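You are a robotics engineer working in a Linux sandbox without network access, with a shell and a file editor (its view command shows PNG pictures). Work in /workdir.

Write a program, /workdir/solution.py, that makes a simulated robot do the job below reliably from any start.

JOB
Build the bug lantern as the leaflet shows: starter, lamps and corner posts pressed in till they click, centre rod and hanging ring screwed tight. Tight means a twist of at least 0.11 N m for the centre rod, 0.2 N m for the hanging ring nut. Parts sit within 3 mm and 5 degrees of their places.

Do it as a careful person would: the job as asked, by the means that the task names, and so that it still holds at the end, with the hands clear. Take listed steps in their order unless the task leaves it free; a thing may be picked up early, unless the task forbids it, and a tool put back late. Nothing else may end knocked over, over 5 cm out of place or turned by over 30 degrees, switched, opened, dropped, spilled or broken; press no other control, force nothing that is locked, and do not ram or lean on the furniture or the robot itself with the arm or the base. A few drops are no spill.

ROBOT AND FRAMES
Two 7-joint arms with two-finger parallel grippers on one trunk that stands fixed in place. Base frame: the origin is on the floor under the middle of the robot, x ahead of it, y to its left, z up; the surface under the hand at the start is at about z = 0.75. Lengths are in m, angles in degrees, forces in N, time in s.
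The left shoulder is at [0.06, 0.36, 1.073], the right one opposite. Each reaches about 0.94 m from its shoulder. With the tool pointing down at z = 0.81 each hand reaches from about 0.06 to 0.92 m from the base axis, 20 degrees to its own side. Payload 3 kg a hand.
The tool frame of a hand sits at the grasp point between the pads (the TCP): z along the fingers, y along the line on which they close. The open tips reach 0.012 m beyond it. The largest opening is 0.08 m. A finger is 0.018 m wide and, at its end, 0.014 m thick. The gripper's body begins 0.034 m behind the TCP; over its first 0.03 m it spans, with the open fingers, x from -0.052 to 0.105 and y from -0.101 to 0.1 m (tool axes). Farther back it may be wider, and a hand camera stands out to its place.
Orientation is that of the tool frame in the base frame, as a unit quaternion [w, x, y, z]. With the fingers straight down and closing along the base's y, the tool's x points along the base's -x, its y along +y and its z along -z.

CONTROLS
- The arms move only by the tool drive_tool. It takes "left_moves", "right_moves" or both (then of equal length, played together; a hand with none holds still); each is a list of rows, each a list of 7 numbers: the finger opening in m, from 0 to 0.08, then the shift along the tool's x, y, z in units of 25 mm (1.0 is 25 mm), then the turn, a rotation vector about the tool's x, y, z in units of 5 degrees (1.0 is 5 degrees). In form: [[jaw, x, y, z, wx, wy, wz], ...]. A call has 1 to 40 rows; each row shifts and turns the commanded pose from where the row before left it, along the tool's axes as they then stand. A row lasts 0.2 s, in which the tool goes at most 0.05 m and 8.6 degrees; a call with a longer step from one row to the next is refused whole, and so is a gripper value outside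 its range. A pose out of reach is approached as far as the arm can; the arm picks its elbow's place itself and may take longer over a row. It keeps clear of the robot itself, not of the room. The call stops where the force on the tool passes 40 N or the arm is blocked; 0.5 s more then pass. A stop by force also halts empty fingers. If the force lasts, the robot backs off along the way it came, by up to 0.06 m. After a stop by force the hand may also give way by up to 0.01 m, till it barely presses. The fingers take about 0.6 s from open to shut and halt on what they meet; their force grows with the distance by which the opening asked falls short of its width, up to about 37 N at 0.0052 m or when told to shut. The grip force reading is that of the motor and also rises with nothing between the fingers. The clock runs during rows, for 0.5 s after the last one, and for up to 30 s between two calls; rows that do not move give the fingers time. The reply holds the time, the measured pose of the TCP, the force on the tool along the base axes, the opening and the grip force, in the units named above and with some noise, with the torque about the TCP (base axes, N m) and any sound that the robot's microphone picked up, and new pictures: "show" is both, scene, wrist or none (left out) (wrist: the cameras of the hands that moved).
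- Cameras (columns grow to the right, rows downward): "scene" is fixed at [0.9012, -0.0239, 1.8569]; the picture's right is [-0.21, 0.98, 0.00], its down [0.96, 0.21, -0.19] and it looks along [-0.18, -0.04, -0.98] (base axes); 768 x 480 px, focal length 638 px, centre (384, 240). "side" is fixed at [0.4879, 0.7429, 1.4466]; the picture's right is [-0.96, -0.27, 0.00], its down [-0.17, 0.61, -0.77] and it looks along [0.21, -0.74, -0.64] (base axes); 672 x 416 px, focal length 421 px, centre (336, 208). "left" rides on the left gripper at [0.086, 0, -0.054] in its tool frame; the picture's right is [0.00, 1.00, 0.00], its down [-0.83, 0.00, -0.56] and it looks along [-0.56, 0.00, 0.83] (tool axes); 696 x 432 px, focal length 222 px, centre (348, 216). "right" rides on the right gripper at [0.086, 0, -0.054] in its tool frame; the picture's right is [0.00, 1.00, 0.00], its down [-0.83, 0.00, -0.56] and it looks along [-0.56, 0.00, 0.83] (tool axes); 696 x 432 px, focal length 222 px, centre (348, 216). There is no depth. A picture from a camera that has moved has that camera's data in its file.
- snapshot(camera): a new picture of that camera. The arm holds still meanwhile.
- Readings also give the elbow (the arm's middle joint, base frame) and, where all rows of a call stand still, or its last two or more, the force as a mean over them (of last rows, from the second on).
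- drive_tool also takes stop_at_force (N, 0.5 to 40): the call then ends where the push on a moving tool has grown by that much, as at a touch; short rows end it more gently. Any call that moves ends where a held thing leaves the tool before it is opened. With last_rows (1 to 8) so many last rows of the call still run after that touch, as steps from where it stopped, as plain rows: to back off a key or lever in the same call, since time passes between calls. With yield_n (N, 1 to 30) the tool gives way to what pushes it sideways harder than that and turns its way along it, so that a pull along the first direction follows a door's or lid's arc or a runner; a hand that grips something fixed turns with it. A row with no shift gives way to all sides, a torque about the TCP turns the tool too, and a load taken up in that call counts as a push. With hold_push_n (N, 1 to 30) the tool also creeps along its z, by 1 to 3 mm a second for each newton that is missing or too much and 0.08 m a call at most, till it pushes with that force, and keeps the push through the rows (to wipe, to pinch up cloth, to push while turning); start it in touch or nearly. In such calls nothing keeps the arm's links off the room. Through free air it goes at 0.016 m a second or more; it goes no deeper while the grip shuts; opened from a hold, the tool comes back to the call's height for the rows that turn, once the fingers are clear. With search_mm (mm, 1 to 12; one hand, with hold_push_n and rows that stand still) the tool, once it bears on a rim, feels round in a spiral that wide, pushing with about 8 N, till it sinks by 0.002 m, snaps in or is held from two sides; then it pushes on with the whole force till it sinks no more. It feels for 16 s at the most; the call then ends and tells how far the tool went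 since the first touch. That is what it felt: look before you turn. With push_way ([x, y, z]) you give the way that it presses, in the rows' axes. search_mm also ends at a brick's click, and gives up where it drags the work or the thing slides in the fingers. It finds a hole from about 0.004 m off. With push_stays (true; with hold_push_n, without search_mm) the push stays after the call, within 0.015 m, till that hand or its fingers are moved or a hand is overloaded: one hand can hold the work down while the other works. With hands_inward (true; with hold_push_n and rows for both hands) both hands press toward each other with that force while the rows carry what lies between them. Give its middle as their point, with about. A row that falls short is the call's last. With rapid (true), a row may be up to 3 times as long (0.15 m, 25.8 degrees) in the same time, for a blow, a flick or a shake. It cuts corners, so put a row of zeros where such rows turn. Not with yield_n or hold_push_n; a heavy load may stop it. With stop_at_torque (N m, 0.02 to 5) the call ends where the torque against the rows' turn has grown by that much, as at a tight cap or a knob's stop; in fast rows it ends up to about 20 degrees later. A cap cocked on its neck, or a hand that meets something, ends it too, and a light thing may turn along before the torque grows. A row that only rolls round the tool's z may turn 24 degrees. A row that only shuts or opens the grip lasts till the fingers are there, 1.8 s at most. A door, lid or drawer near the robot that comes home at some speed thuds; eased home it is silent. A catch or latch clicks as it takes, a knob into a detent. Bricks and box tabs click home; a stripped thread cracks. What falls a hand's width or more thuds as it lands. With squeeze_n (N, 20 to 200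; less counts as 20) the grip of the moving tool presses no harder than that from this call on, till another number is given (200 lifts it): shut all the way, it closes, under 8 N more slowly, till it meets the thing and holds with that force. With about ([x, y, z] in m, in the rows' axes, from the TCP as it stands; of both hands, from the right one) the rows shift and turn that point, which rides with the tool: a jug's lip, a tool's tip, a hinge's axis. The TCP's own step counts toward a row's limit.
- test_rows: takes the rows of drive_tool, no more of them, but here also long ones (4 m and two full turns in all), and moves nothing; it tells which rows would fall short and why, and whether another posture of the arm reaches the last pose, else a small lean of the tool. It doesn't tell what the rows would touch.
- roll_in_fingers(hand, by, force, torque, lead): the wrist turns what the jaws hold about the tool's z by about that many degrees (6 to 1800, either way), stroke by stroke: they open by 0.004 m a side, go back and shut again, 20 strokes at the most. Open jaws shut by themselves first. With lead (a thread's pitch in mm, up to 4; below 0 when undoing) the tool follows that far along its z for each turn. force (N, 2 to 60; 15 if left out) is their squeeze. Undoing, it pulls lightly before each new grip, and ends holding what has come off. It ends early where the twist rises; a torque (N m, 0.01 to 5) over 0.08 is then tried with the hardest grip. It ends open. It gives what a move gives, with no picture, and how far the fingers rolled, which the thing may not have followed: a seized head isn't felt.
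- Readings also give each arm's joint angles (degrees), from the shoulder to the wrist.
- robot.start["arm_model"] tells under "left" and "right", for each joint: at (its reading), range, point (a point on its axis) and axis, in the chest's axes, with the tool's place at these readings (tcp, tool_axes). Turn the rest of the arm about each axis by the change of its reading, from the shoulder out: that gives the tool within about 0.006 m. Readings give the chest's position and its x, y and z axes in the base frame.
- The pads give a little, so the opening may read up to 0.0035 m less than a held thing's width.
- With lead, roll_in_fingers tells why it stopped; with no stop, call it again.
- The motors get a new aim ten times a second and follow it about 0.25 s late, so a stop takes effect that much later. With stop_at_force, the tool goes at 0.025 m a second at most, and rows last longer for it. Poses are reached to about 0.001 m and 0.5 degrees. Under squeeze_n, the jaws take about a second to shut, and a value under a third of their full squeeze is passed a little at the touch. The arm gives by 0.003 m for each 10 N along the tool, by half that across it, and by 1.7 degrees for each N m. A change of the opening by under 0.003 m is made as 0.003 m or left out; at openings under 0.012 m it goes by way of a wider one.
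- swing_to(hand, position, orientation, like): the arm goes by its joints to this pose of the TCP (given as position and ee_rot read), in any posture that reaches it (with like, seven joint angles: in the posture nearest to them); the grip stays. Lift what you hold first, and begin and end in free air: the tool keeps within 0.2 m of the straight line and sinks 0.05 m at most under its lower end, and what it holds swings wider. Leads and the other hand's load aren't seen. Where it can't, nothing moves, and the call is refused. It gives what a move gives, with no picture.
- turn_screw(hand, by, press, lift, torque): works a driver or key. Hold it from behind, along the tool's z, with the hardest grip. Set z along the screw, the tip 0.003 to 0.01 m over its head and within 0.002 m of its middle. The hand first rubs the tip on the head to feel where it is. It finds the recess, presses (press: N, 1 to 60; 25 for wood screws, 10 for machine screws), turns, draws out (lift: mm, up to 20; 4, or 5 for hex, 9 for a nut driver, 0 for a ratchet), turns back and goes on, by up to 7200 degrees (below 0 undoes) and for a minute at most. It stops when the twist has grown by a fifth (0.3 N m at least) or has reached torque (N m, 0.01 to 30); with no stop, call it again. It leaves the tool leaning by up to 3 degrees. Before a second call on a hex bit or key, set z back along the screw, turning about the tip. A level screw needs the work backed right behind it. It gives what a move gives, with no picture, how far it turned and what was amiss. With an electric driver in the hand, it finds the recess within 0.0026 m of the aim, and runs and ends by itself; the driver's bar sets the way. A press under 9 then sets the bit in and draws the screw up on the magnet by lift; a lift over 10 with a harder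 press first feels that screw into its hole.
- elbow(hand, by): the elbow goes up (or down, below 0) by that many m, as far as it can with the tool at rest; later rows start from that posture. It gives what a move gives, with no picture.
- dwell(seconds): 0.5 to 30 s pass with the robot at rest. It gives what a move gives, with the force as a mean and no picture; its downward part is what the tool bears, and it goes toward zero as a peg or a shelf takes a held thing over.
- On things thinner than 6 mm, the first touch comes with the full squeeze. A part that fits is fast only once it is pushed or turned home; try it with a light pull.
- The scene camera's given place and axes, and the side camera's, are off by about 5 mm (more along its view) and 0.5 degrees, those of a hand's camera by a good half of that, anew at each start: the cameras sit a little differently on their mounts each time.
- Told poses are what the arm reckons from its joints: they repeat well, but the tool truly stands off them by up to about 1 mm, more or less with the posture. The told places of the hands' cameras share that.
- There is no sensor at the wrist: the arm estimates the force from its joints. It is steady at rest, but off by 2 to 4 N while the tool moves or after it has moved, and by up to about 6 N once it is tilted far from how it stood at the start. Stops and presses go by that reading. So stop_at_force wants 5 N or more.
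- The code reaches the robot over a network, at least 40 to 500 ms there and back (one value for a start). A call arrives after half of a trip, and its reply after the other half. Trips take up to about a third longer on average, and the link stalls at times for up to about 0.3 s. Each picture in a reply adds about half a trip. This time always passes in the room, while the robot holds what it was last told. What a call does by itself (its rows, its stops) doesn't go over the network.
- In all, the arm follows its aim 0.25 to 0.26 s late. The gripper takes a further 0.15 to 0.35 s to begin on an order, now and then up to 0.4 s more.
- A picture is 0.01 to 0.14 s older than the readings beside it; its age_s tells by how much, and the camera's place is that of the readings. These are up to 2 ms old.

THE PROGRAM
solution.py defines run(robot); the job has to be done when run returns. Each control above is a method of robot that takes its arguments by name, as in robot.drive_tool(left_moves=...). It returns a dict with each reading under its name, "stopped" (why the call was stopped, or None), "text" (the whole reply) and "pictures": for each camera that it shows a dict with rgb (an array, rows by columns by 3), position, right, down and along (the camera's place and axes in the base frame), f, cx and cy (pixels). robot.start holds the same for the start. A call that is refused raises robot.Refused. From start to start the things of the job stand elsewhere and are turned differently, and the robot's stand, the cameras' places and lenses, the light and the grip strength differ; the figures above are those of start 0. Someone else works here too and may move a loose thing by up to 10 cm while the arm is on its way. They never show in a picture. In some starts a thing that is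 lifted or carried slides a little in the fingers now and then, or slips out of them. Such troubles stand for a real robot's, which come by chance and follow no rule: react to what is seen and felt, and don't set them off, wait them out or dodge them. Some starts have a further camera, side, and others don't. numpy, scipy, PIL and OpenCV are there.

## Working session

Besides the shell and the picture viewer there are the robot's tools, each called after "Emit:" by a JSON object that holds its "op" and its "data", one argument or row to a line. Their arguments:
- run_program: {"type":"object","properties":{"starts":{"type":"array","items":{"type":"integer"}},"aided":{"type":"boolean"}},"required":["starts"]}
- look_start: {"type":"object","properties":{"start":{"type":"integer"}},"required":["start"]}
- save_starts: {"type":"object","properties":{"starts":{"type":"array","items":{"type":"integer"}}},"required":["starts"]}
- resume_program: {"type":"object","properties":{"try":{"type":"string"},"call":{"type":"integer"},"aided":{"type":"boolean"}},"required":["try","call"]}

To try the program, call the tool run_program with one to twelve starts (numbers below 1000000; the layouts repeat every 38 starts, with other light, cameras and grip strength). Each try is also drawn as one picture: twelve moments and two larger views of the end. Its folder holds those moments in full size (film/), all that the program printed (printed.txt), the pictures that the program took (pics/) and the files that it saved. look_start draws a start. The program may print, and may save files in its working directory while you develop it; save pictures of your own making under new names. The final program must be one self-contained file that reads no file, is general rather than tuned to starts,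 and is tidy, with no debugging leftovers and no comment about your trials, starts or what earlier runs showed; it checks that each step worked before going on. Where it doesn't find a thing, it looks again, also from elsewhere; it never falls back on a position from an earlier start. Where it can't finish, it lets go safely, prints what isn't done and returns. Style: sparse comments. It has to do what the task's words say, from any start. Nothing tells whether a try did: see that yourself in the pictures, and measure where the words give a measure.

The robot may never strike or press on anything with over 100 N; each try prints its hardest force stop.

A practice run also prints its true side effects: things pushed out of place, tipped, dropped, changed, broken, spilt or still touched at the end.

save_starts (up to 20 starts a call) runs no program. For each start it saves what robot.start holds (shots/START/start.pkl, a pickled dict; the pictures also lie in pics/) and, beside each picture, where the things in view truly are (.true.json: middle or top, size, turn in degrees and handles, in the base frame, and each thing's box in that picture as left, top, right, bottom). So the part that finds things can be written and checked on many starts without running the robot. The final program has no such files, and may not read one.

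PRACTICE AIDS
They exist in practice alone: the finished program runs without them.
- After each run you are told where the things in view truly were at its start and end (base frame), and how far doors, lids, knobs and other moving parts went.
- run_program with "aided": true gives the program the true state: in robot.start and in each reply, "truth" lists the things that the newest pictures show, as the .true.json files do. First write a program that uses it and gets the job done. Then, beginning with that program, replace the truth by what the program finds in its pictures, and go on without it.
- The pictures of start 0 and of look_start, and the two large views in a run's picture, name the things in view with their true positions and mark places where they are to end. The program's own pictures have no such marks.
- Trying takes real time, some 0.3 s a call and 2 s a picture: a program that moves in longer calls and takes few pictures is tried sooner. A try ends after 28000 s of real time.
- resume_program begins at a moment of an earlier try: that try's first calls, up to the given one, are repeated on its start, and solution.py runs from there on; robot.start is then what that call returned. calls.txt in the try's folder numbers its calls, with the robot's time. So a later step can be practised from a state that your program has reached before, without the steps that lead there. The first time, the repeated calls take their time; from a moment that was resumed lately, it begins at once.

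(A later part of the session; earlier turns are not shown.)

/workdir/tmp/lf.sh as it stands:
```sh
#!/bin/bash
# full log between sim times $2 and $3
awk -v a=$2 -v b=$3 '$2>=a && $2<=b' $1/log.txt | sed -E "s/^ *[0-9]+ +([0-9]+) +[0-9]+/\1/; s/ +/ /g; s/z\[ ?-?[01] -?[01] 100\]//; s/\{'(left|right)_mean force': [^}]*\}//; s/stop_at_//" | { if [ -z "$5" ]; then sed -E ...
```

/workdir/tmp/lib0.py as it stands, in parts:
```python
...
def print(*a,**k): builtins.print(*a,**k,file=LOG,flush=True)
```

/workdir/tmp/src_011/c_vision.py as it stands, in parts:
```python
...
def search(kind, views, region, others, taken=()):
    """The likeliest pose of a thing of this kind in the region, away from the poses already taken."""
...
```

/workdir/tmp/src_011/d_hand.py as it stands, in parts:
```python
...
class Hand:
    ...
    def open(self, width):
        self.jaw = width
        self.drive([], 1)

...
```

```bash
cd /workdir; grep -h -o "'heard': [^}]*" runs/011_start*/log.txt | cut -c1-60 | sort | uniq -c | sort -rn | head; tmp/lf.sh runs/011_start59 492 660 200 | grep -v 'view\|watcher' | head -75
```

```text
     68 'heard': 'snap'
      7 'heard': 'snap', 'stops so far': '3, the hardest at 46 N'
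      6 'heard': 'snap', 'stops so far': '1, the hardest at 40 N'
      1 'heard': 'crash'
493 #195 r drive 3 [712.8 44.8 829. ] F [-1.6, 2.0, 1.5] T [-0.31, -0.21, -0.15] gap 19.5/35 
493 refit base 0.86 [665.7 46.4 749.8]  yaw 86.8 ERR [ 0.7 -0.6 -1.2] tilt 0.0/0 yaw 86.8/87.0
493 sight0 0.75 [-0.3 -0.2 -1.1 -0.3 -0.2 0.2] ERR [0.5 0.5 0. ] tilt 0.7/1 yaw -33.4/75.0
493 sight1 0.78 [-0.5 -0.4 -1.2 -0.4 -1.2 0.3] ERR [0.4 0.8 0.1] tilt 0.3/1 yaw -33.4/75.0
493 line up [ 0.2 0.2 -19.2] 0.7
497 #198 r drive 3 [712.9 44.6 828.8] F [-1.4, 2.0, 1.6] T [-0.3, -0.25, -0.14] gap 19.5/34 
497 OFFSET [ 2.9 -1.7]
499 #199 r drive 3 [716. 42.8 829.2] F [-2.3, 2.3, 0.9] T [-0.17, -0.08, -0.01] gap 19.5/35 
501 #200 r drive 1 {'force': 6} [716.3 42.8 819.8] F [-1.7, 2.7, 2.4] T [-0.26, -0.18, 0.09] gap 19.5/34 stopped in row 1 (right hand): the force on the tool changed by as much as was asked; the comma
502 #201 r drive 1 {'force': 6} [716.4 43. 819.8] F [-2.0, 2.4, 2.5] T [-0.25, -0.17, 0.11] gap 19.5/35 stopped in row 1 (right hand): the force on the tool changed by as much as was asked; the comman
502 lowered 10.0
509 #202 r drive 6 {'hold_push_n': 9, 'search_mm': 5, 'push_way': [0.4927911582482619, 0.003188362576669268, 0.8701417750553159]} [712.9 45.3 811.3] F [-1.2, 1.0, 3.6] T [-0.13, -0.17, 0.03] gap 19.5/
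511 #203 r drive 1 {'force': 6} [712.8 45.3 811.3] F [-1.2, 0.8, 3.1] T [-0.14, -0.15, 0.06] gap 19.5/35 stopped in row 1 (right hand): the force on the tool changed by as much as was asked; the comma
511 felt 1.5 [-3.2 2.9]
512 #204 r drive 1 {'force': 40} [712.9 45.3 811.3] F [-3.5, -0.5, 8.4] T [-0.19, -0.03, 0.07] gap 19.5/35 
513 #205 r drive 1 {'force': 40} [712.9 45.3 811.3] F [-5.2, 0.7, 13.3] T [-0.22, 0.05, 0.07] gap 19.5/35 
515 #206 r drive 1 {'force': 40} [712.9 45.3 811.2] F [-7.6, -0.6, 18.9] T [-0.27, 0.17, 0.05] gap 19.5/35 
516 #207 r drive 1 {'force': 40} [712.9 45.3 811.3] F [-6.6, -0.2, 23.3] T [-0.3, 0.22, 0.06] gap 19.5/35 
517 #208 r drive 1 {'force': 40} [712.9 45.3 811.3] F [-5.8, 0.0, 27.8] T [-0.34, 0.28, 0.1] gap 19.5/35 
518 #209 r drive 1 {'force': 40} [712.9 45.3 811.3] F [-4.1, 2.5, 31.8] T [-0.34, 0.3, 0.08] gap 19.5/35 
520 #210 r drive 1 {'force': 40} [712.9 45.3 811.3] F [-6.4, 1.5, 37.5] T [-0.41, 0.41, 0.09] gap 19.5/35 
521 #211 r drive 1 {'force': 40} [713.5 45.3 811.1] F [-4.4, -0.4, 4.8] T [-0.05, -0.16, 0.02] gap 19.5/35 stopped in row 1 (right hand): the force on the tool passed its limit at 46 N (the readings a
521 pressed 0
523 #212 r drive 2 [713.5 45.3 811.1] F [-4.9, -0.8, 5.1] T [-0.07, -0.18, -0.03] gap 19.5/35 
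524 #213 r drive 3 [713.4 45.5 814.4] F [-2.5, 0.9, 0.1] T [-0.07, -0.24, -0.13] gap 19.5/35 
524 tug 3.3
526 #214 r drive 3 [713.4 45.5 811.3] F [-2.3, 0.5, 2.7] T [-0.14, -0.05, 0.05] gap 19.5/35 
528 #215 r drive 3 [713.5 45.6 828.1] F [-1.7, 1.5, 0.5] T [-0.09, -0.16, 0.01] gap 19.5/35 
528 refit base 0.84 [666.1 46.1 749.7]  yaw 86.8 ERR [ 1.1 -0.8 -1.3] tilt 0.1/0 yaw 86.8/87.0
528 sight0 0.81 [-1. -0.3 -0.9 0.1 1.5 -0.1] ERR [0.2 0.6 0. ] tilt 1.4/2 yaw -33.4/75.0
528 sight1 0.81 [-0.9 -0.2 -0.8 -0. 2.6 -0. ] ERR [ 0.3 0.3 -0.1] tilt 2.4/2 yaw -33.4/75.0
528 line up [ -0.2 -1.4 -18.3] 1.3
533 #218 r drive 3 [713.5 44.3 828.8] F [-2.1, 1.4, 0.1] T [-0.29, -0.07, -0.06] gap 19.5/35 
535 #219 r drive 1 {'force': 6} [713. 44.3 817.8] F [-1.7, 1.0, 2.0] T [-0.1, -0.3, 0.11] gap 19.5/35 stopped in row 1 (right hand): the force on the tool changed by as much as was asked; the commande
536 #220 r drive 1 {'force': 6} [713.3 44.3 817.9] F [-1.9, 0.9, 2.2] T [-0.2, -0.25, 0.12] gap 19.5/35 stopped in row 1 (right hand): the force on the tool changed by as much as was asked; the comman
536 lowered 8.4
540 #221 r drive 6 {'hold_push_n': 9, 'search_mm': 5, 'push_way': [0.5216212023400242, 0.0019356743583198999, 0.8531749963718616]} [712.9 44.6 811.4] F [-1.5, 2.0, 2.1] T [-0.11, -0.28, 0.02] gap 19.5
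542 #222 r drive 1 {'force': 6} [713. 44.6 811.4] F [-1.9, 1.5, 2.0] T [-0.14, -0.27, -0.01] gap 19.5/35 stopped in row 1 (right hand): the force on the tool changed by as much as was asked; the comma
542 felt 1.9 [-0.9 1.4]
543 #223 r drive 1 {'force': 40} [713. 44.6 811.4] F [-4.3, 0.3, 7.6] T [-0.19, -0.15, 0.02] gap 19.5/35 {'stops so far': '1, the hardest at 46 N'}
544 #224 r drive 1 {'force': 40} [713. 44.6 811.4] F [-6.9, -1.0, 13.0] T [-0.25, -0.04, 0.01] gap 19.5/35 {'stops so far': '1, the hardest at 46 N'}
546 #225 r drive 1 {'force': 40} [713. 44.6 811.4] F [-5.9, -0.5, 17.5] T [-0.29, 0.01, 0.03] gap 19.5/35 {'stops so far': '1, the hardest at 46 N'}
547 #226 r drive 1 {'force': 40} [713. 44.6 811.4] F [-4.2, 2.1, 21.8] T [-0.3, 0.05, 0.04] gap 19.5/35 {'stops so far': '1, the hardest at 46 N'}
548 #227 r drive 1 {'force': 40} [713. 44.6 811.4] F [-6.6, 1.1, 27.2] T [-0.36, 0.15, 0.03] gap 19.5/35 {'stops so far': '1, the hardest at 46 N'}
550 #228 r drive 1 {'force': 40} [713. 44.6 811.4] F [-8.9, -0.2, 32.4] T [-0.4, 0.29, 0.01] gap 19.5/35 {'stops so far': '1, the hardest at 46 N'}
551 #229 r drive 1 {'force': 40} [713. 44.6 811.4] F [-7.3, 0.6, 35.3] T [-0.44, 0.29, 0.05] gap 19.5/35 {'stops so far': '1, the hardest at 46 N'}
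552 #230 r drive 1 {'force': 40} [713. 44.6 811.4] F [-5.2, 1.6, 37.8] T [-0.43, 0.3, 0.06] gap 19.5/35 {'stops so far': '1, the hardest at 46 N'}
554 #231 r drive 1 {'force': 40} [713.6 44.5 811.3] F [-4.6, 0.0, 5.0] T [-0.18, -0.15, 0.11] gap 19.5/35 stopped in row 1 (right hand): the force on the tool passed its limit at 46 N (the readings ar
554 pressed 0
555 #232 r drive 2 [713.6 44.5 811.3] F [-3.9, 0.4, 4.6] T [-0.19, -0.16, 0.09] gap 19.5/35 
557 #233 r drive 3 [713.6 44.4 814.3] F [-1.3, 1.4, 0.3] T [-0.14, -0.07, -0.07] gap 19.5/35 
557 tug 3.0
558 #234 r drive 3 [713.6 44.5 811.5] F [-1.6, 1.1, 2.6] T [-0.3, -0.01, 0.08] gap 19.5/35 
560 #235 r drive 3 [714. 44.3 827.7] F [-0.6, 0.7, 1.4] T [-0.25, 0.06, 0.11] gap 19.5/35 
560 refit base 0.80 [666.3 46. 749.7]  yaw 86.6 ERR [ 0.3 -0.9 -1.3] tilt 0.1/0 yaw 86.6/87.0
560 sight0 0.81 [-0.9 -0.3 -0.9 0. 1.7 -0. ] ERR [ 0.6 0.8 -0.2] tilt 0.5/1 yaw -33.4/75.0
560 sight1 0.81 [-1. -0.3 -0.8 -0. 2.7 0. ] ERR [ 0.7 0.6 -0.3] tilt 1.0/1 yaw -33.4/75.0
560 line up [ -0.6 -0.5 -18.1] 0.5
565 #238 r drive 3 [713. 44.5 828.8] F [-0.3, 0.5, 1.0] T [-0.16, -0.1, 0.0] gap 19.5/35 
567 #239 r drive 1 {'force': 6} [713.7 43.8 817.9] F [-0.8, 1.1, 1.4] T [-0.16, -0.13, 0.04] gap 19.5/36 stopped in row 1 (right hand): the force on the tool changed by as much as was asked; the comma
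568 #240 r drive 1 {'force': 6} [713.7 43.7 817.9] F [-0.8, 1.5, 1.5] T [-0.21, -0.2, -0.07] gap 19.5/35 stopped in row 1 (right hand): the force on the tool changed by as much as was asked; the comma
568 lowered 8.4
572 #241 r drive 6 {'hold_push_n': 9, 'search_mm': 5, 'push_way': [0.5219139437101254, -0.0011756214498931383, 0.8529973348581756]} [713.2 44.4 811.2] F [-0.7, 1.7, 2.6] T [-0.14, -0.25, 0.18] gap 19.
573 #242 r drive 1 {'force': 6} [713.2 44.4 811.2] F [-1.2, 1.1, 2.0] T [-0.16, -0.25, 0.18] gap 19.5/35 stopped in row 1 (right hand): the force on the tool changed by as much as was asked; the comma
573 felt 1.7 [-0.8 1.3]
574 #243 r drive 1 {'force': 40} [713.3 44.4 811.2] F [-3.2, 0.0, 7.8] T [-0.22, -0.13, 0.16] gap 19.5/35 {'stops so far': '2, the hardest at 46 N'}
576 #244 r drive 1 {'force': 40} [713.2 44.4 811.2] F [-2.6, 0.1, 12.3] T [-0.26, -0.1, 0.21] gap 19.5/35 {'stops so far': '2, the hardest at 46 N'}
577 #245 r drive 1 {'force': 40} [713.3 44.4 811.2] F [-4.5, -0.5, 17.8] T [-0.32, 0.0, 0.2] gap 19.5/35 {'stops so far': '2, the hardest at 46 N'}
578 #246 r drive 1 {'force': 40} [713.3 44.4 811.2] F [-3.8, -0.2, 22.3] T [-0.36, 0.06, 0.23] gap 19.5/35 {'stops so far': '2, the hardest at 46 N'}
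579 #247 r drive 1 {'force': 40} [713.3 44.4 811.2] F [-5.8, -1.1, 27.7] T [-0.41, 0.17, 0.22] gap 19.5/35 {'stops so far': '2, the hardest at 46 N'}
581 #248 r drive 1 {'force': 40} [713.3 44.4 811.2] F [-4.4, 1.0, 31.9] T [-0.4, 0.22, 0.21] gap 19.5/35 {'stops so far': '2, the hardest at 46 N'}
582 #249 r drive 1 {'force': 40} [713.3 44.4 811.2] F [-4.2, -0.4, 36.4] T [-0.46, 0.27, 0.21] gap 19.5/35 {'stops so far': '2, the hardest at 46 N'}
583 #250 r drive 1 {'force': 40} [713.3 44.4 811.2] F [-4.8, -0.9, 38.4] T [-0.48, 0.31, 0.23] gap 19.5/35 {'stops so far': '2, the hardest at 46 N'}
584 #251 r drive 1 {'force': 40} [714. 44.3 811.4] F [-2.8, 1.0, 4.2] T [-0.3, -0.14, 0.19] gap 19.5/35 stopped in row 1 (right hand): the force on the tool passed its limit at 43 N (the readings are 
584 pressed 0
```

```bash
cd /workdir; tmp/lf.sh runs/011_start59 470 493 200 | grep 'PICK\|PLACE'; tmp/lf.sh runs/011_start59 584 760 170 | grep -v 'view\|watcher\|sight1\|refit' | cut -c1-150 | head -60; echo; cat > tmp/t53.py <<'E'
import re,glob
for d in sorted(glob.glob('/workdir/runs/01[01]_start*')):
    out=[];name=None;prev=None
    for l in open(d+'/log.txt'):
        m=re.search(r'PLACE (\w+ ?\w*) (left|right).*lean (\d+)',l)
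        if m: name=m[1].split()[-1][:4]+m[3]
        m=re.search(r' F \[(.*?)\]',l)
        if m:
            F=[float(x) for x in m[1].split(',')]
            if "'snap'" in l: out.append('%s:%.0f'%(name,prev[2]))
            prev=F
        if 'pressed 0' in l: out.append(name+':NO')
    print(d[14:],' '.join(out))
E
python3 tmp/t53.py
```

```text
477 PLACE starter right [ 0. -48. 30.] early 0 cost 5.5 lean 30 room 2.7 [ 19. 63. 12. 61. 22. 61. -106.]
584 #251 r drive 1 {'force': 40} [714. 44.3 811.4] F [-2.8, 1.0, 4.2] T [-0.3, -0.14, 0.19] gap 19.5/35 stopped in row 1 (right hand): the force on th
584 pressed 0
586 #252 r drive 2 [714. 44.3 811.4] F [-2.7, 0.8, 4.6] T [-0.32, -0.15, 0.2] gap 19.5/35 
588 #253 r drive 3 [713.9 44.4 814.5] F [-1.6, 0.7, -0.7] T [-0.21, -0.13, 0.06] gap 19.5/35 
588 tug 3.1
589 #254 r drive 3 [713.7 44.1 811.3] F [-1.5, 0.4, 2.2] T [-0.23, -0.04, 0.18] gap 19.5/35 
591 #255 r drive 3 [713.6 44.4 827.7] F [-1.4, 0.0, 0.6] T [-0.08, -0.09, -0.05] gap 19.5/35 
591 SETBACK: the starter does not go in
592 #256 l drive 2 [745.3 264.2 948.4] F [-0.3, 0.8, 1.8] T [0.23, -0.17, 0.18] gap 79.9/0 
594 #257 r drive 2 [713.6 44.4 827.7] F [-1.4, 0.0, 0.6] T [-0.08, -0.09, -0.05] gap 19.5/35 
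596 #258 r drive 3 [714.3 44.7 857.6] F [-0.8, 0.3, 0.4] T [-0.01, -0.03, 0.19] gap 19.5/35 
596 sight0 0.71 [-0.3 -0.2 -1.7 0.2 0.1 -0.1] ERR [ 0.9 -0.5 -0.2] tilt 1.8/1 yaw -33.9/74.0
596 LAY starter [ 623.8 -350.5 754. ]  yaw -87.4
632 #260 r drive 21 [ 623.3 -349.1 808.8] F [-2.8, 1.1, 0.5] T [-0.19, -0.32, -0.08] gap 19.5/35 
632 sight0 0.77 [-0.8 -0.2 -1.5 0.1 -0.6 -0.1] ERR [ 1.9 -0.1 0. ] tilt 0.9/1 yaw -87.4/21.0
634 #262 r drive 1 [ 623. -349.4 795.4] F [-2.3, 0.3, 2.0] T [0.0, -0.22, -0.05] gap 19.5/35 {'stops so far': '3, the hardest at 46 N'}
635 #263 r drive 1 {'force': 6} [ 624. -350.3 783.9] F [-2.3, 0.8, 2.7] T [-0.17, -0.29, -0.06] gap 19.5/35 {'stops so far': '3, the hardest at 46 N'}
637 #264 r drive 1 [ 623.9 -350.3 783.9] F [-2.6, 0.7, 1.9] T [-0.18, -0.29, -0.07] gap 26.4/0 
639 #265 r drive 1 [ 623.9 -350.3 783.9] F [-2.5, 0.7, 1.8] T [-0.18, -0.28, -0.06] gap 32.3/0 
640 #266 r drive 4 [ 623.4 -349.9 843.2] F [-2.4, 1.2, 0.9] T [-0.09, -0.18, -0.12] gap 32.3/0 
640 PICK starter right spot(0,31,w20.8) at [ 0. 0. 31.] along [ 22. 13. -97.] x [84. 48. 26.] skew 0 drag None cost 8.5 lean 15 [ 15. 31. -13. 127. -2
647 #267 r drive 16 [ 624.7 -350.3 840.5] F [-2.5, -0.8, 1.6] T [0.12, -0.32, 0.19] gap 79.9/0 
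647 #269 test every row is in reach
650 #270 r drive 1 [ 624.7 -350.3 840.5] F [-2.6, -0.7, 1.5] T [0.11, -0.34, 0.19] gap 32.3/0 
652 #271 r drive 1 [ 622.7 -353. 829.6] F [-0.8, -0.7, 3.1] T [0.21, 0.12, 0.1] gap 32.3/0 {'stops so far': '3, the hardest at 46 N'}
654 #272 r drive 1 {'force': 8} [ 623.1 -354. 784.5] F [-0.4, -0.2, 2.2] T [0.31, 0.19, 0.1] gap 32.3/0 {'stops so far': '3, the hardest at 46 N'}
656 #273 r drive 1 [ 623. -354. 784.6] F [-0.3, -0.2, 2.2] T [0.31, 0.2, 0.1] gap 19.5/35 
656 PLACE starter right [ 0. -48. 30.] early 0 cost 6.0 lean 15 room 3.6 [26. 68. 5. 48. 9. 72. 58.]
665 #274 r drive 38 [712.7 43.9 842.6] F [-0.6, -0.3, 1.0] T [0.0, -0.08, 0.04] gap 19.5/35 
665 sight0 0.81 [-1.1 -0.1 -0. 0.2 -0.6 0.1] ERR [ 0.7 -1. -0.7] tilt 0.7/0 yaw 116.9/-137.0
665 line up [ 0.1 0.7 -31.7] 0.7
669 #277 r drive 3 [712.4 44.4 830.4] F [-0.7, -0.4, 0.7] T [0.11, -0.01, 0.11] gap 19.5/35 
669 OFFSET [2.7 0.3]
671 #278 r drive 3 [715.4 43.7 830.5] F [-1.3, 0.1, 0.1] T [-0.05, -0.07, 0.12] gap 19.5/35 
673 #279 r drive 1 {'force': 6} [716.7 44.2 820.9] F [-1.2, -0.4, 1.5] T [0.11, -0.2, 0.23] gap 19.5/35 stopped in row 1 (right hand): the force on th
674 #280 r drive 1 {'force': 6} [716.7 44.3 820.9] F [-1.5, 0.0, 1.8] T [-0.02, -0.16, 0.15] gap 19.5/35 stopped in row 1 (right hand): the force on t
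674 lowered 10.1
682 #281 r drive 6 {'hold_push_n': 9, 'search_mm': 5, 'push_way': [-0.26882809861533274, 0.00033772374197905963, 0.9631881121242826]} [712.8 44.3 811.
683 #282 r drive 1 {'force': 6} [712.9 44.5 811.9] F [-0.5, -0.5, 2.0] T [0.03, -0.16, 0.12] gap 19.5/35 stopped in row 1 (right hand): the force on t
683 felt 1.1 [-3.1 0.4]
685 #283 r drive 1 {'force': 40} [712.9 44.5 811.7] F [-2.4, -1.6, 6.9] T [0.0, -0.11, 0.12] gap 19.5/35 {'stops so far': '3, the hardest at 46 N'}
686 #284 r drive 1 {'force': 40} [712.9 44.5 811.6] F [-5.0, -2.9, 12.4] T [-0.04, -0.06, 0.12] gap 19.5/35 {'stops so far': '3, the hardest at 46 N'}
687 #285 r drive 1 {'force': 40} [712.7 44.2 810.4] F [-6.0, -2.0, 16.3] T [-0.04, 0.09, 0.07] gap 19.5/35 {'heard': 'snap', 'stops so far': '3, the h
688 #286 r drive 1 [712.6 44.1 810.5] F [0.5, 0.4, 4.4] T [-0.01, -0.06, 0.11] gap 19.5/35 {'stops so far': '3, the hardest at 46 N'}
688 pressed 1
690 #287 r drive 1 [712.7 44. 809.7] F [-0.5, -0.7, 3.3] T [-0.03, -0.17, 0.09] gap 26.4/0 
692 #288 r drive 4 [713.1 43.8 855.5] F [-1.9, 1.0, 0.3] T [-0.1, -0.09, 0.0] gap 26.4/0 
692 showing starter 1.49 ERR [ 0.6 -0.2 -0.4] tilt 0.1/0 yaw 116.6/-138.0
692 DONE starter
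692 PICK lamp right spot(0,76,w27) at [-9.1 -0. 75.7] along [ 71. 0. -71.] x [-71. 0. -71.] skew -18 drag None cost 36.3 lean 47 [-19. 85. 23. 36. 29.
702 #291 r drive 22 [ 901. -416.4 821.8] F [-2.5, 2.0, -0.5] T [-0.21, -0.19, -0.29] gap 79.9/0 
702 #293 test every row is in reach
706 #294 r drive 1 [ 900.9 -416.4 821.6] F [-2.6, 2.1, -0.6] T [-0.23, -0.21, -0.34] gap 45.9/0 
707 #295 r drive 1 [ 902.4 -420. 810.5] F [-3.1, 2.8, 0.4] T [-0.09, -0.29, -0.29] gap 45.9/0 {'stops so far': '3, the hardest at 46 N'}
710 #296 r drive 1 {'force': 8} [ 902.8 -419.7 766.9] F [-3.7, 1.8, 1.5] T [-0.04, -0.19, -0.35] gap 45.9/0 {'stops so far': '3, the hardest at 46 N'}
712 #297 r drive 1 [ 903.5 -419.9 766.8] F [-3.7, 2.0, 1.9] T [-0.35, -0.33, -0.44] gap 24.8/35 
714 #298 r drive 3 [ 902.7 -420.2 795.4] F [-2.6, 1.7, 0.5] T [-0.15, -0.25, -0.05] gap 24.8/35 
714 sight0 0.64 [-0.8 -0. 2.5 -0.8 0.8 0.9] ERR [-0.7 -2.1 -2.6] tilt 92.9/92 yaw 55.6/-116.0
714 LAY lamp [ 695.8 -302.5 754. ]  yaw 140.0
754 #300 r drive 40 [ 784.2 -325.1 870.6] F [-2.2, 1.6, 1.5] T [-0.26, -0.1, -0.07] gap 24.8/35 {'stops so far': '3, the hardest at 46 N'}

010_start304 
010_start305 star15:27 lamp46:13 lamp0:18 post0:10 post0:15 post0:14 post0:12
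010_start307 
010_start308 
010_start309 star15:15 lamp30:15 post0:15 post0:22 post0:17 post0:12
010_start311 
010_start317 
010_start318 
010_start326 lamp0:24 lamp60:21 post0:25 post15:21 post0:20 post15:19
010_start332 star15:27 lamp0:15 lamp45:-0 post0:16 post0:26 post15:13 post0:26
010_start333 
010_start340 
011_start40 star15:-1 lamp0:17 post0:25 post0:10 post0:18 post0:13
011_start42 star15:10 lamp0:23 lamp30:20 post0:26 post15:18 post0:16 post15:26
011_start45 star15:11 lamp0:9 lamp30:20 post0:11 post0:21 post0:19 post0:24
011_start51 star15:17 lamp0:20 lamp30:10 post0:26 post15:9 post15:10 post15:11
011_start53 star15:21 lamp0:8 post0:10 post0:23 post2:18 post1:18
011_start59 star30:NO star30:NO star30:NO star15:12 lamp0:11 lamp15:15 post0:20 post0:9 post0:13 post0:12
011_start66 star15:12 lamp0:19 post0:25 post0:25 post15:13 post0:25
011_start67 star15:22 lamp0:8 lamp0:13 post0:16 post0:20 post0:21 post15:24
011_start68 star15:23 lamp0:0 lamp30:22 post0:20 post0:7 post0:-3 post0:22
011_start71 star15:21 lamp0:14 lamp30:16 post0:19 post0:14 post0:14 post0:22
011_start76 star15:16 lamp0:15 lamp30:16 post0:14 post0:14 post0:16 post0:22
011_start77 star15:16 lamp0:11 lamp30:0 post0:17 post0:25 post0:12 post0:18
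```

```bash
cd /workdir; grep -H 'SETBACK\|GAVE' runs/011_start*/log.txt | sed -E 's/runs.011_start//; s/.log.txt: *[0-9]+ +([0-9]+) +[0-9]+/ \1/' | cut -c1-110 | awk '{printf "%s; ", $0} END{print ""}' | sed 's/SETBACK: //g; s/the //g'; tmp/lf.sh runs/011_start40 60 80 170 | grep -v view
```

```text
40 73 left hand stopped in row 1 (left hand): force on tool passed its limit at 40 N (the; 40 517 right hand stopped in row 4 (right hand): held thing left tool; commanded pose; 40 558 there is no way to take lamp; 40 562 there is no way to take lamp; 40 565 there is no way to take lamp; 40 569 there is no way to take lamp; 40 572 there is no way to take lamp; 40 572 GAVE UP there is no way to take lamp; 42 1207 hanging ring had moved; 45 1112 roof had moved; 51 228 base had moved; 51 1286 jaws missed hanging ring; 51 1467 hanging ring had moved; 53 506 right hand stopped in row 4 (right hand): held thing left tool; commanded pose; 53 795 right hand stopped in row 4 (right hand): held thing left tool; commanded pose; 53 1045 lamp is nowhere to be seen; 53 1249 lamp is nowhere to be seen; 53 1365 lamp is nowhere to be seen; 53 1481 lamp is nowhere to be seen; 53 1598 lamp is nowhere to be seen; 53 1598 GAVE UP lamp is nowhere to be seen; 53 1890 corner post does not go in; 53 2158 roof had moved; 53 2276 hanging ring had moved; 59 591 starter does not go in; 59 1631 roof had moved; 59 1682 hanging ring lies otherwise than it seemed to; 59 1736 hanging ring had moved; 59 1790 hanging ring lies otherwise than it seemed to; 59 1839 hanging ring had moved; 59 1852 hanging ring had moved; 59 1852 GAVE UP hanging ring had moved; 66 480 there is no way to take lamp; 66 501 there is no way to take lamp; 66 521 there is no way to take lamp; 66 540 there is no way to take lamp; 66 557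 there is no way to take lamp; 66 557 GAVE UP there is no way to take lamp; 66 1056 hanging ring had moved; 67 378 left hand stopped in row 8 (left hand): held thing left tool; commanded pose i; 67 389 base had moved; 67 553 base had moved; 67 698 left hand stopped in row 8 (left hand): held thing left tool; commanded pose i; 67 708 base had moved; 67 708 GAVE UP base had moved; 67 728 starter had moved; 67 870 jaws missed lamp; 67 1838 hanging ring had moved; 67 1906 hanging ring had moved; 68 1228 jaws missed roof; 68 1339 hanging ring lies otherwise than it seemed to; 68 1382 hanging ring had moved; 68 1393 hanging ring had moved; 68 1449 hanging ring lies otherwise than it seemed to; 68 1502 hanging ring lies otherwise than it seemed to; 68 1502 GAVE UP hanging ring lies otherwise than it seemed to; 71 1171 guard panel does not go in; 71 1393 hanging ring lies otherwise than it seemed to; 71 1444 hanging ring had moved; 71 1456 hanging ring had moved; 71 1467 hanging ring had moved; 71 1481 hanging ring had moved; 71 1481 GAVE UP hanging ring had moved; 76 314 right hand stopped in row 3 (right hand): held thing left tool; commanded pose; 76 320 base had moved; 77 1261 hanging ring lies otherwise than it seemed to; 77 1308 hanging ring had moved; 77 1321 hanging ring had moved; 77 1332 hanging ring had moved; 77 1371 hanging ring had moved; 77 1371 GAVE UP hanging ring had moved; 
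63 #15 l drive 25 [731.1 36.1 846.6] F [-2.0, -1.2, 2.1] T [0.08, -0.2, -0.15] gap 79.9/0 
63 refit base 0.99 [731.7 65. 750. ]  yaw -91.2 ERR [-0.3 -0. -1. ] tilt 0.0/0 yaw -91.2/-91.0
63 #17 test every row is in reach
65 #18 l drive 1 [731.1 36.1 846.8] F [-2.1, -1.2, 2.2] T [0.09, -0.22, -0.14] gap 79.9/0 
65 #19 l drive 1 [730.9 36.6 840.8] F [-1.7, -2.7, 2.5] T [0.25, -0.22, -0.04] gap 79.9/0 
68 #20 l drive 2 {'force': 8} [730.6 37.1 794.7] F [-0.4, 0.0, 3.4] T [0.0, 0.01, -0.05] gap 79.9/0 
69 #21 l drive 1 [730.5 36.8 794.6] F [-2.2, 2.8, 4.4] T [0.14, -0.95, -0.01] gap 67.8/49 
71 #22 l drive 9 [654. 17.9 792.8] F [2.9, 1.1, 2.9] T [-0.09, -0.02, -0.3] gap 67.8/49 
73 #23 l drive 1 [653.6 17.5 792.7] F [-1.0, 0.0, 2.4] T [0.08, -0.15, -0.16] gap 77.8/0 stopped in row 1 (left hand): the force on the tool passed its limit at 40 N (the
73 SETBACK: the left hand stopped in row 1 (left hand): the force on the tool passed its limit at 40 N (the readings are from after the stop); the commanded pose is now t
74 #24 l drive 2 [653.1 17.6 792.5] F [-1.4, 0.3, 2.4] T [0.01, -0.18, -0.25] gap 72.9/0 
75 #25 r drive 2 [ 497.9 -466.9 1042.6] F [-0.3, -0.4, 0.0] T [-0.12, -0.07, -0.16] gap 79.9/0 
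80 #26 l drive 22 [654.1 45.1 940.6] F [-1.6, 0.1, 1.3] T [-0.16, -0.24, -0.06] gap 79.9/0 
```

```bash
cd /workdir; F='view\|watcher\|sight1\|refit\|test '; tmp/lf.sh runs/011_start53 1800 1900 150 | grep -v "$F" | grep -v "force': 40" | head -42; echo; tmp/lf.sh runs/011_start71 1095 1175 150 | grep -v "$F" | head -42
```

```text
1800 #644 l drive 1 [793.6 418.3 857.8] F [-0.8, -1.6, 0.0] T [0.16, -0.23, 0.01] gap 19.9/46 
1800 PLACE corner post left [-66. -66. 30.] early 0 cost 4.2 lean 0 room 11.2 [ 19. 19. 0. 124. 0. 38. -78.]
1804 #645 l drive 17 [593.9 180. 918.7] F [-0.4, -2.2, -0.5] T [0.23, -0.05, -0.08] gap 19.9/46 
1804 sight0 0.57 [-2. 0. 1.8 -0.3 0.1 -0.1] ERR [-0.9 -3.3 -1.5] tilt 0.1/0 yaw -6.9/-7.0
1804 line up [ 1.7 1.3 -33.4] 0.3
1808 #648 l drive 3 [595.5 181.1 908.6] F [-1.3, -2.3, -1.0] T [0.35, -0.13, -0.08] gap 19.9/46 
1808 OFFSET [0.8 2.5]
1809 #649 l drive 3 [595.4 183.5 908.3] F [-1.1, -2.1, -0.7] T [0.27, -0.17, -0.03] gap 19.9/46 
1810 #650 l drive 1 {'force': 6} [596.4 183.1 897.8] F [-0.8, -1.7, 1.1] T [0.13, -0.04, -0.1] gap 19.9/46 stopped in row 1 (left hand): the force on 
1811 #651 l drive 1 {'force': 6} [596.5 182.7 897.9] F [-1.3, -1.9, 0.2] T [0.1, -0.28, -0.1] gap 19.9/46 stopped in row 1 (left hand): the force on t
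1811 lowered 11.9
1829 #652 l drive 6 {'hold_push_n': 9, 'search_mm': 5, 'push_way': [-0.000816736696500244, 0.00997099383644047, 0.9999499548592832]} [593.9 177.9 896.
1830 #653 l drive 1 {'force': 6} [593.2 178.2 896.6] F [-0.3, -2.4, -0.4] T [0.39, -0.35, 0.0] gap 19.9/45 stopped in row 1 (left hand): the force on 
1830 felt 10.6 [-2.6 -4.9]
1831 #654 l drive 3 [591.9 178.7 908.6] F [-0.1, -1.3, -1.0] T [0.09, 0.02, -0.09] gap 19.9/46 
1831 sight0 0.54 [-0.7 -0. 0.7 0.2 0.9 0.1] ERR [-1.2 -4.2 -1.6] tilt 1.3/3 yaw -7.1/-7.0
1831 line up [ 3.8 1.2 -24.2] 1.2
1834 #657 l drive 3 [595.6 180.1 908. ] F [-1.0, -2.0, -0.4] T [0.17, -0.14, -0.12] gap 19.9/46 
1834 sight0 0.54 [-1.5 -0. 0.9 0.2 2.8 -0.1] ERR [-0.9 -3.3 -1.5] tilt 1.9/2 yaw -6.6/-7.0
1834 line up [ -0.2 0.8 -23.5] 2.0
1836 #660 l drive 3 [595.9 180.8 907.4] F [-0.8, -1.1, -0.5] T [0.13, -0.05, -0.07] gap 19.9/46 
1836 sight0 0.49 [-1.5 -0.1 1.1 0.1 1. 0. ] ERR [-1. -5.6 -0.9] tilt 1.8/0 yaw -6.7/-7.0
1836 line up [ -0.2 0.4 -22.8] 1.7
1839 #663 l drive 3 [595.8 180.4 907.3] F [-0.9, -1.9, -0.5] T [0.15, 0.0, -0.13] gap 19.9/46 
1840 #664 l drive 1 {'force': 6} [595.5 180.7 897. ] F [-0.9, -1.2, -0.7] T [0.11, -0.08, -0.07] gap 19.9/46 stopped in row 1 (left hand): the force o
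1842 #665 l drive 1 {'force': 6} [595.6 180.4 897. ] F [-0.6, -1.8, 0.6] T [0.14, -0.05, -0.06] gap 19.9/46 stopped in row 1 (left hand): the force on
1842 lowered 11.6
1859 #666 l drive 6 {'hold_push_n': 9, 'search_mm': 5, 'push_way': [0.022764227642276428, 0.0014308943089430901, 0.9997398373983742]} [596.3 174. 895.
1860 #667 l drive 1 {'force': 6} [596. 173.7 895.6] F [-0.9, -2.4, 1.9] T [0.32, -0.08, -0.18] gap 19.9/46 stopped in row 1 (left hand): the force on 
1860 felt 10.2 [ 0.6 -6.7]
1861 #668 l drive 3 [595.2 173.9 908. ] F [-0.3, -2.4, -0.9] T [0.28, -0.12, -0.13] gap 19.9/46 
1861 sight0 0.49 [ 1. -0. 1. 0.8 1.2 0. ] ERR [-1.7 -3.9 -2.7] tilt 0.9/4 yaw -7.1/-7.0
1861 line up [ -0.2 5. -22.9] 0.8
1864 #671 l drive 3 [595.1 178.6 908.1] F [-1.3, -1.7, -0.5] T [0.18, -0.17, -0.08] gap 19.9/46 
1864 sight0 0.50 [ 1.2 -0. 1.2 0.6 1.8 -0. ] ERR [-1.4 -3.2 -2.8] tilt 0.3/4 yaw -7.0/-7.0
1864 line up [ -0.1 0.2 -22.7] 0.4
1867 #674 l drive 3 [595. 178.8 909.1] F [-0.4, -1.4, -1.0] T [0.14, -0.07, -0.08] gap 19.9/46 
1869 #675 l drive 1 {'force': 6} [594.9 178.8 895.9] F [-0.5, -1.1, 1.3] T [0.07, -0.1, -0.07] gap 19.9/46 stopped in row 1 (left hand): the force on 
1870 #676 l drive 1 {'force': 6} [595. 178.7 895.8] F [-2.3, -1.6, 2.4] T [0.26, -0.12, -0.08] gap 19.9/46 stopped in row 1 (left hand): the force on 
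1870 lowered 10.1
1888 #677 l drive 6 {'hold_push_n': 9, 'search_mm': 5, 'push_way': [0.036725700482221284, -0.0020562227768217423, 0.9993232684531981]} [598.2 179.5 89
1889 #678 l drive 1 {'force': 6} [598.1 179. 895.4] F [-4.0, -0.6, 1.5] T [0.13, -0.02, -0.09] gap 19.9/46 stopped in row 1 (left hand): the force on 

1095 #479 l drive 1 [631.4 457.8 910.5] F [1.2, 2.4, -1.9] T [-0.6, 0.07, -0.01] gap 14.7/0 
1096 #480 l drive 1 [631.2 457. 900.4] F [-0.9, 1.1, 0.8] T [-0.2, -0.11, 0.03] gap 14.7/0 
1098 #481 l drive 2 {'force': 8} [630.1 458.1 854.4] F [0.5, 2.5, 0.5] T [-0.37, 0.18, 0.03] gap 14.7/0 
1100 #482 l drive 1 [630. 458. 854.5] F [0.3, 2.5, 0.2] T [-0.4, 0.2, 0.04] gap 2.7/44 
1100 PLACE guard panel left [ 0. 66. 44.] early 0 cost 3.3 lean 0 room 6.9 [ 23. 42. -0. 83. -0. 55. -71.]
1105 #483 l drive 23 [ 728.4 83.6 1020.7] F [0.2, 2.4, 0.3] T [-0.57, -0.09, 0.11] gap 2.7/44 
1105 sight0 0.78 [ 0.5 -0.4 0.6 0.7 0.8 -0.5] ERR [-0.3 1.7 -0.1] tilt 0.7/1 yaw -93.4/-94.0
1105 line up [ -0.9 0.4 -126.5] 0.7
1108 #486 l drive 3 [ 727. 84.1 1007.9] F [-1.5, 2.3, 0.7] T [-0.38, -0.33, 0.09] gap 2.7/44 
1108 OFFSET [3.1 2.4]
1109 #487 l drive 3 [ 731.1 86.7 1008.2] F [-0.9, 0.9, 0.7] T [-0.25, -0.26, 0.09] gap 2.7/44 
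1111 #488 l drive 3 {'force': 6} [ 730.5 87.2 1000.8] F [0.0, 1.5, 0.5] T [-0.28, -0.11, 0.04] gap 2.7/44 stopped in row 1 (left hand): the force on t
1112 #489 l drive 3 {'force': 6} [ 730.5 87.1 1000.7] F [0.2, 0.7, -1.1] T [-0.11, -0.12, -0.04] gap 2.7/44 stopped in row 1 (left hand): the force on
1112 lowered 106.4
1130 #490 l drive 6 {'hold_push_n': 9, 'search_mm': 5, 'push_way': [-0.0003300610612963391, -0.008479568720213238, 0.9999639933387678]} [724.4 88.9 98
1131 #491 l drive 3 {'force': 6} [724.3 89.3 984.2] F [1.6, 2.9, -1.6] T [-0.63, 0.09, 0.08] gap 2.7/44 stopped in row 1 (left hand): the force on the
1132 #492 l drive 3 {'force': 6} [724.3 89.2 982.2] F [0.3, 1.0, -0.9] T [-0.38, 0.14, -0.07] gap 2.7/44 stopped in row 1 (left hand): the force on th
1134 #493 l drive 3 {'force': 6} [724.6 89.6 980.4] F [0.2, -0.1, 0.3] T [-0.09, 0.05, -0.17] gap 2.7/44 stopped in row 1 (left hand): the force on th
1135 #494 l drive 2 {'force': 6} [724.5 89. 978.9] F [0.9, 3.8, 0.6] T [-0.7, 0.0, -0.19] gap 2.7/44 stopped in row 1 (left hand): the force on the to
1135 felt 84.6 [-6.2 2.1]
1136 #495 l drive 3 [ 724.6 89.1 1008.9] F [0.1, 2.0, -1.3] T [-0.44, 0.01, -0.13] gap 2.7/44 
1136 sight0 0.72 [-0.7 -0. 0. 0.8 -1.4 -0.2] ERR [-0.6 0.3 -2.2] tilt 10.5/14 yaw -91.6/-92.0
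1136 line up [ 2.9 -4.1 -115.3] 10.9
1140 #498 l drive 4 [ 727.7 85.3 1006.9] F [0.2, -0.1, -1.3] T [-0.12, -0.03, -0.04] gap 2.7/44 
1140 sight0 0.74 [-0.1 -0.3 -0.7 0.8 -1.3 -0.3] ERR [-1. 2.1 -1.2] tilt 0.1/3 yaw -93.6/-94.0
1140 line up [ 0.1 -0.6 -113.9] 0.4
1142 #501 l drive 3 [ 727. 84.4 1007.1] F [1.0, 0.6, -1.1] T [-0.16, 0.12, 0.02] gap 2.7/44 
1144 #502 l drive 3 {'force': 6} [727.7 85. 994.7] F [0.1, 1.8, 0.1] T [-0.34, 0.06, 0.01] gap 2.7/44 stopped in row 1 (left hand): the force on the t
1145 #503 l drive 3 {'force': 6} [728.2 84.8 993.5] F [0.8, 2.8, -0.1] T [-0.5, 0.21, -0.1] gap 2.7/44 stopped in row 1 (left hand): the force on the 
1146 #504 l drive 3 {'force': 6} [728.4 84.6 993.2] F [0.9, 1.1, -0.1] T [-0.35, 0.16, 0.02] gap 2.7/44 stopped in row 1 (left hand): the force on the
1146 lowered 100.0
1152 #505 l drive 6 {'hold_push_n': 9, 'search_mm': 5, 'push_way': [-0.01899497427138935, -0.014801200735160305, 0.9997100156591546]} [728.6 91.3 977.
1153 #506 l drive 2 {'force': 6} [729.4 92.2 976.8] F [1.1, 0.9, 1.3] T [-0.2, 0.14, -0.1] gap 2.7/44 stopped in row 1 (left hand): the force on the t
1153 felt 83.6 [1.5 7.2]
1154 #507 l drive 3 [ 728.8 91.1 1006.9] F [-0.2, 2.5, -1.1] T [-0.36, -0.16, -0.12] gap 2.7/44 
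1154 sight0 0.64 [-1.7 -0.4 -0.6 0.7 -1.8 -0.2] ERR [-0.3 0.7 -2.7] tilt 9.2/14 yaw -95.4/-96.0
1154 line up [ -0.7 -5.2 -113.4] 9.4
1157 #510 l drive 4 [ 728.5 86.3 1007.1] F [-0.9, 1.2, 0.4] T [-0.25, 0.03, 0.0] gap 2.7/44 
1157 sight0 0.70 [-1.1 -0.3 -0.1 0.8 -2.5 -0.3] ERR [-0.6 2.1 -2. ] tilt 0.5/4 yaw -93.9/-94.0
1157 line up [ -0.6 -0.8 -113.7] 0.5
1161 #513 l drive 3 [ 727.4 85.4 1007.3] F [-1.1, 1.2, -1.1] T [-0.28, -0.06, 0.14] gap 2.7/44 
1162 #514 l drive 3 {'force': 6} [727.6 85.3 993.1] F [-0.1, 1.3, -0.4] T [-0.26, 0.04, -0.01] gap 2.7/44 stopped in row 1 (left hand): the force on t
```

```bash
cd /workdir; F='view\|watcher\|sight1\|test '; tmp/lf.sh runs/011_start68 1195 1230 190 | grep -v "$F" | head -20; echo; tmp/lf.sh runs/011_start67 835 872 190 | grep -v "$F" | head -20; echo;  tmp/lf.sh runs/011_start51 1255 1288 190 | grep -v "$F" | head -20
```

```text
1200 #516 r drive 18 [ 500.6 -450.6 1040.7] F [-2.5, 1.0, 0.2] T [-0.22, -0.28, -0.11] gap 79.6/0 
1204 #517 l drive 14 [ 675.6 -100.1 845. ] F [0.0, 1.9, -1.0] T [-0.17, -0.07, -0.14] gap 79.6/0 
1204 refit roof 0.84 [ 677. -102.7 754.5]  yaw 4.4 ERR [-0.1 9.3 0.5] tilt 0.2/0 yaw 4.4/5.0
1207 #520 l drive 1 [ 675.7 -100.1 845.1] F [0.0, 1.8, -0.9] T [-0.16, -0.07, -0.16] gap 39.6/0 
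1208 #521 l drive 1 [ 676.6 -103.1 835.5] F [0.7, 1.5, -1.6] T [-0.17, 0.04, -0.15] gap 39.6/0 
1211 #522 l drive 1 {'force': 8} [ 677.3 -103.5 802.2] F [1.3, 1.1, -1.1] T [-0.08, 0.13, -0.11] gap 39.6/0 stopped in row 1 (left hand): the force on the tool changed by as much as was aske
1212 #523 l drive 1 {'force': 8} [ 677.2 -103.2 802.2] F [1.4, 0.7, -1.4] T [-0.11, 0.16, -0.02] gap 39.6/0 stopped in row 1 (left hand): the force on the tool changed by as much as was aske
1212 bad grip 39.6 39.6
1213 #524 l drive 1 [ 677.2 -103.2 802.2] F [1.3, 0.7, -1.7] T [-0.12, 0.14, -0.05] gap 39.6/0 
1214 #525 l drive 4 [ 677.4 -102.6 857.4] F [1.4, 0.2, -3.1] T [-0.08, 0.07, 0.02] gap 39.6/0 
1221 #526 l drive 30 [ 501.4 550.2 1041.7] F [0.1, 0.4, -2.3] T [0.05, 0.01, -0.08] gap 39.6/0 
1225 #527 r drive 14 [ 636.6 -173.2 989.9] F [-2.4, 0.0, 1.2] T [-0.02, -0.29, 0.01] gap 79.6/0 
1228 #529 r drive 9 [707.4 -33.3 990. ] F [-2.6, -0.5, 0.8] T [0.0, -0.4, -0.11] gap 79.6/0 
1228 seek roof 0.92 [ 678.5 -111.3 754.5]  yaw -85.6 ERR [0.6 1.7 0.5] tilt 0.4/0 yaw -85.6/4.0
1228 refit roof 0.91 [ 678.5 -111.5 754.1]  yaw -85.5 ERR [0.5 1.5 0.1] tilt 0.0/0 yaw -85.5/4.0
1228 SETBACK: the jaws missed the roof

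846 #361 l drive 22 [ 499.7 552.8 1039.3] F [1.0, -0.6, 1.6] T [0.07, 0.06, -0.03] gap 80.0/0 
853 #362 r drive 31 [ 792.6 -380.1 818.8] F [1.2, 0.0, -0.2] T [-0.03, 0.03, -0.08] gap 80.0/0 
853 refit lamp 1.08 [ 780.6 -381.5 759.2] z[100 0 -3] yaw 179.9 ERR [-0.9 0.6 -0.6] tilt 91.9/92 yaw 179.9/0.0
856 #365 r drive 1 [ 792.6 -380.1 819. ] F [1.1, 0.0, -0.1] T [-0.03, 0.03, -0.08] gap 44.0/0 
857 #366 r drive 1 [ 792.1 -382.2 808. ] F [0.7, -1.4, 1.0] T [0.14, -0.02, -0.08] gap 44.0/0 
860 #367 r drive 2 {'force': 8} [ 793.3 -381.5 772.9] F [-0.1, -1.6, 1.5] T [0.04, -0.01, -0.09] gap 44.0/0 stopped in row 2 (right hand): the force on the tool changed by as much as was ask
861 #368 r drive 1 {'force': 8} [ 793.3 -381.5 772.8] F [0.4, -2.1, 0.6] T [0.12, -0.08, -0.1] gap 44.0/0 stopped in row 1 (right hand): the force on the tool changed by as much as was asked
861 bad grip 44.0 44.0
862 #369 r drive 1 [ 793.3 -381.5 772.8] F [0.0, -2.0, 0.6] T [0.12, -0.08, -0.09] gap 44.0/0 
864 #370 r drive 4 [ 792.7 -381.5 827.3] F [0.6, -0.8, -1.2] T [0.06, 0.05, -0.15] gap 44.0/0 
867 #371 r drive 10 [ 741.1 -451.2 990.3] F [-0.5, -0.5, -0.6] T [0.15, -0.01, -0.08] gap 80.0/0 
870 #373 r drive 9 [ 784. -313.2 989.8] F [0.7, -1.4, -0.9] T [0.09, -0.01, -0.11] gap 80.0/0 
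870 seek lamp 1.25 [ 779.9 -380.9 758.6] z[100 0 -2] yaw 166.6 ERR [-1.6 1.2 -0.6] tilt 91.3/92 yaw 166.6/0.0
870 refit lamp 1.24 [ 779.6 -380.9 759.7] z[100 0 -3] yaw 180.0 ERR [-1.9 1.1 -0.1] tilt 92.0/92 yaw 180.0/0.0
870 SETBACK: the jaws missed the lamp

1256 #566 r drive 6 {'hold_push_n': 9, 'search_mm': 5, 'push_way': [0.012508819937355965, -0.004839222286407604, 0.9999100516303646]} [707.2 -6.7 930.6] F [-1.5, 1.1, 1.4] T [0.12, 0.01, 0.1
1258 #567 r drive 1 {'force': 6} [707.2 -6.6 930.6] F [-1.0, 1.1, 0.3] T [-0.1, -0.25, 0.05] gap 27.7/39 stopped in row 1 (right hand): the force on the tool changed by as much as was asked;
1258 felt 1.0 [-5.5 1.1]
1260 #568 r drive 1 [707.2 -6.6 930.6] F [-1.0, 1.1, 0.3] T [-0.03, -0.17, 0.03] gap 33.5/0 
1261 #569 r drive 4 [707.5 -6.5 975. ] F [-2.9, 0.1, -1.0] T [0.14, -0.38, -0.06] gap 33.5/0 
1261 showing roof 0.96 ERR [ 1.3 -2.8 -0.4] tilt 0.2/0 yaw -95.2/-5.0
1261 DONE roof
1261 PICK hanging ring right spot(0,11,w24) at [-4.2 0. 11. ] along [ 71. -0. -71.] x [-71. 0. -71.] skew 0 drag None cost 29.1 lean 45 [ 32. 43. -24. 114. -51. 38. -46.]
1268 #572 r drive 18 [ 648.2 -362.4 825.5] F [0.8, 2.4, -0.6] T [-0.12, -0.19, -0.18] gap 80.0/0 
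1268 refit hanging ring 0.97 [ 653.5 -373.8 765.9] z[-19 98 0] yaw -115.5 
1270 #575 r drive 1 [ 648.2 -362.4 825.7] F [0.7, 2.4, -0.6] T [-0.1, -0.17, -0.15] gap 35.5/0 
1271 #576 r drive 1 [ 652. -363. 815.6] F [0.1, 1.0, -0.3] T [0.07, -0.24, -0.09] gap 35.5/0 
1274 #577 r drive 2 {'force': 8} [ 651.1 -362.7 776.1] F [1.4, 0.8, 0.6] T [0.14, -0.02, -0.17] gap 35.5/0 stopped in row 2 (right hand): the force on the tool changed by as much as was aske
1275 #578 r drive 1 {'force': 8} [ 651.2 -362.6 776.1] F [0.9, 1.6, 0.1] T [0.0, -0.01, -0.07] gap 35.5/0 stopped in row 1 (right hand): the force on the tool changed by as much as was asked
1275 bad grip 36.0 35.5
1276 #579 r drive 1 [ 651.2 -362.6 776.1] F [1.3, 1.7, -0.3] T [0.01, -0.02, -0.09] gap 35.5/0 
1277 #580 r drive 4 [ 650.9 -362.7 830.8] F [-0.7, 1.9, -0.7] T [-0.04, -0.31, -0.12] gap 35.5/0 
1283 #581 r drive 24 [ 612.9 -442.9 989.8] F [-0.8, 0.9, -0.4] T [-0.09, -0.12, -0.09] gap 80.0/0 
1286 #583 r drive 9 [ 682.5 -303.6 990.9] F [-1.8, 0.0, -1.0] T [-0.05, -0.32, 0.04] gap 80.0/0 
1286 seek hanging ring 1.09 [ 654.2 -373.1 762.5] z[-21 98 5] yaw 157.3 
```

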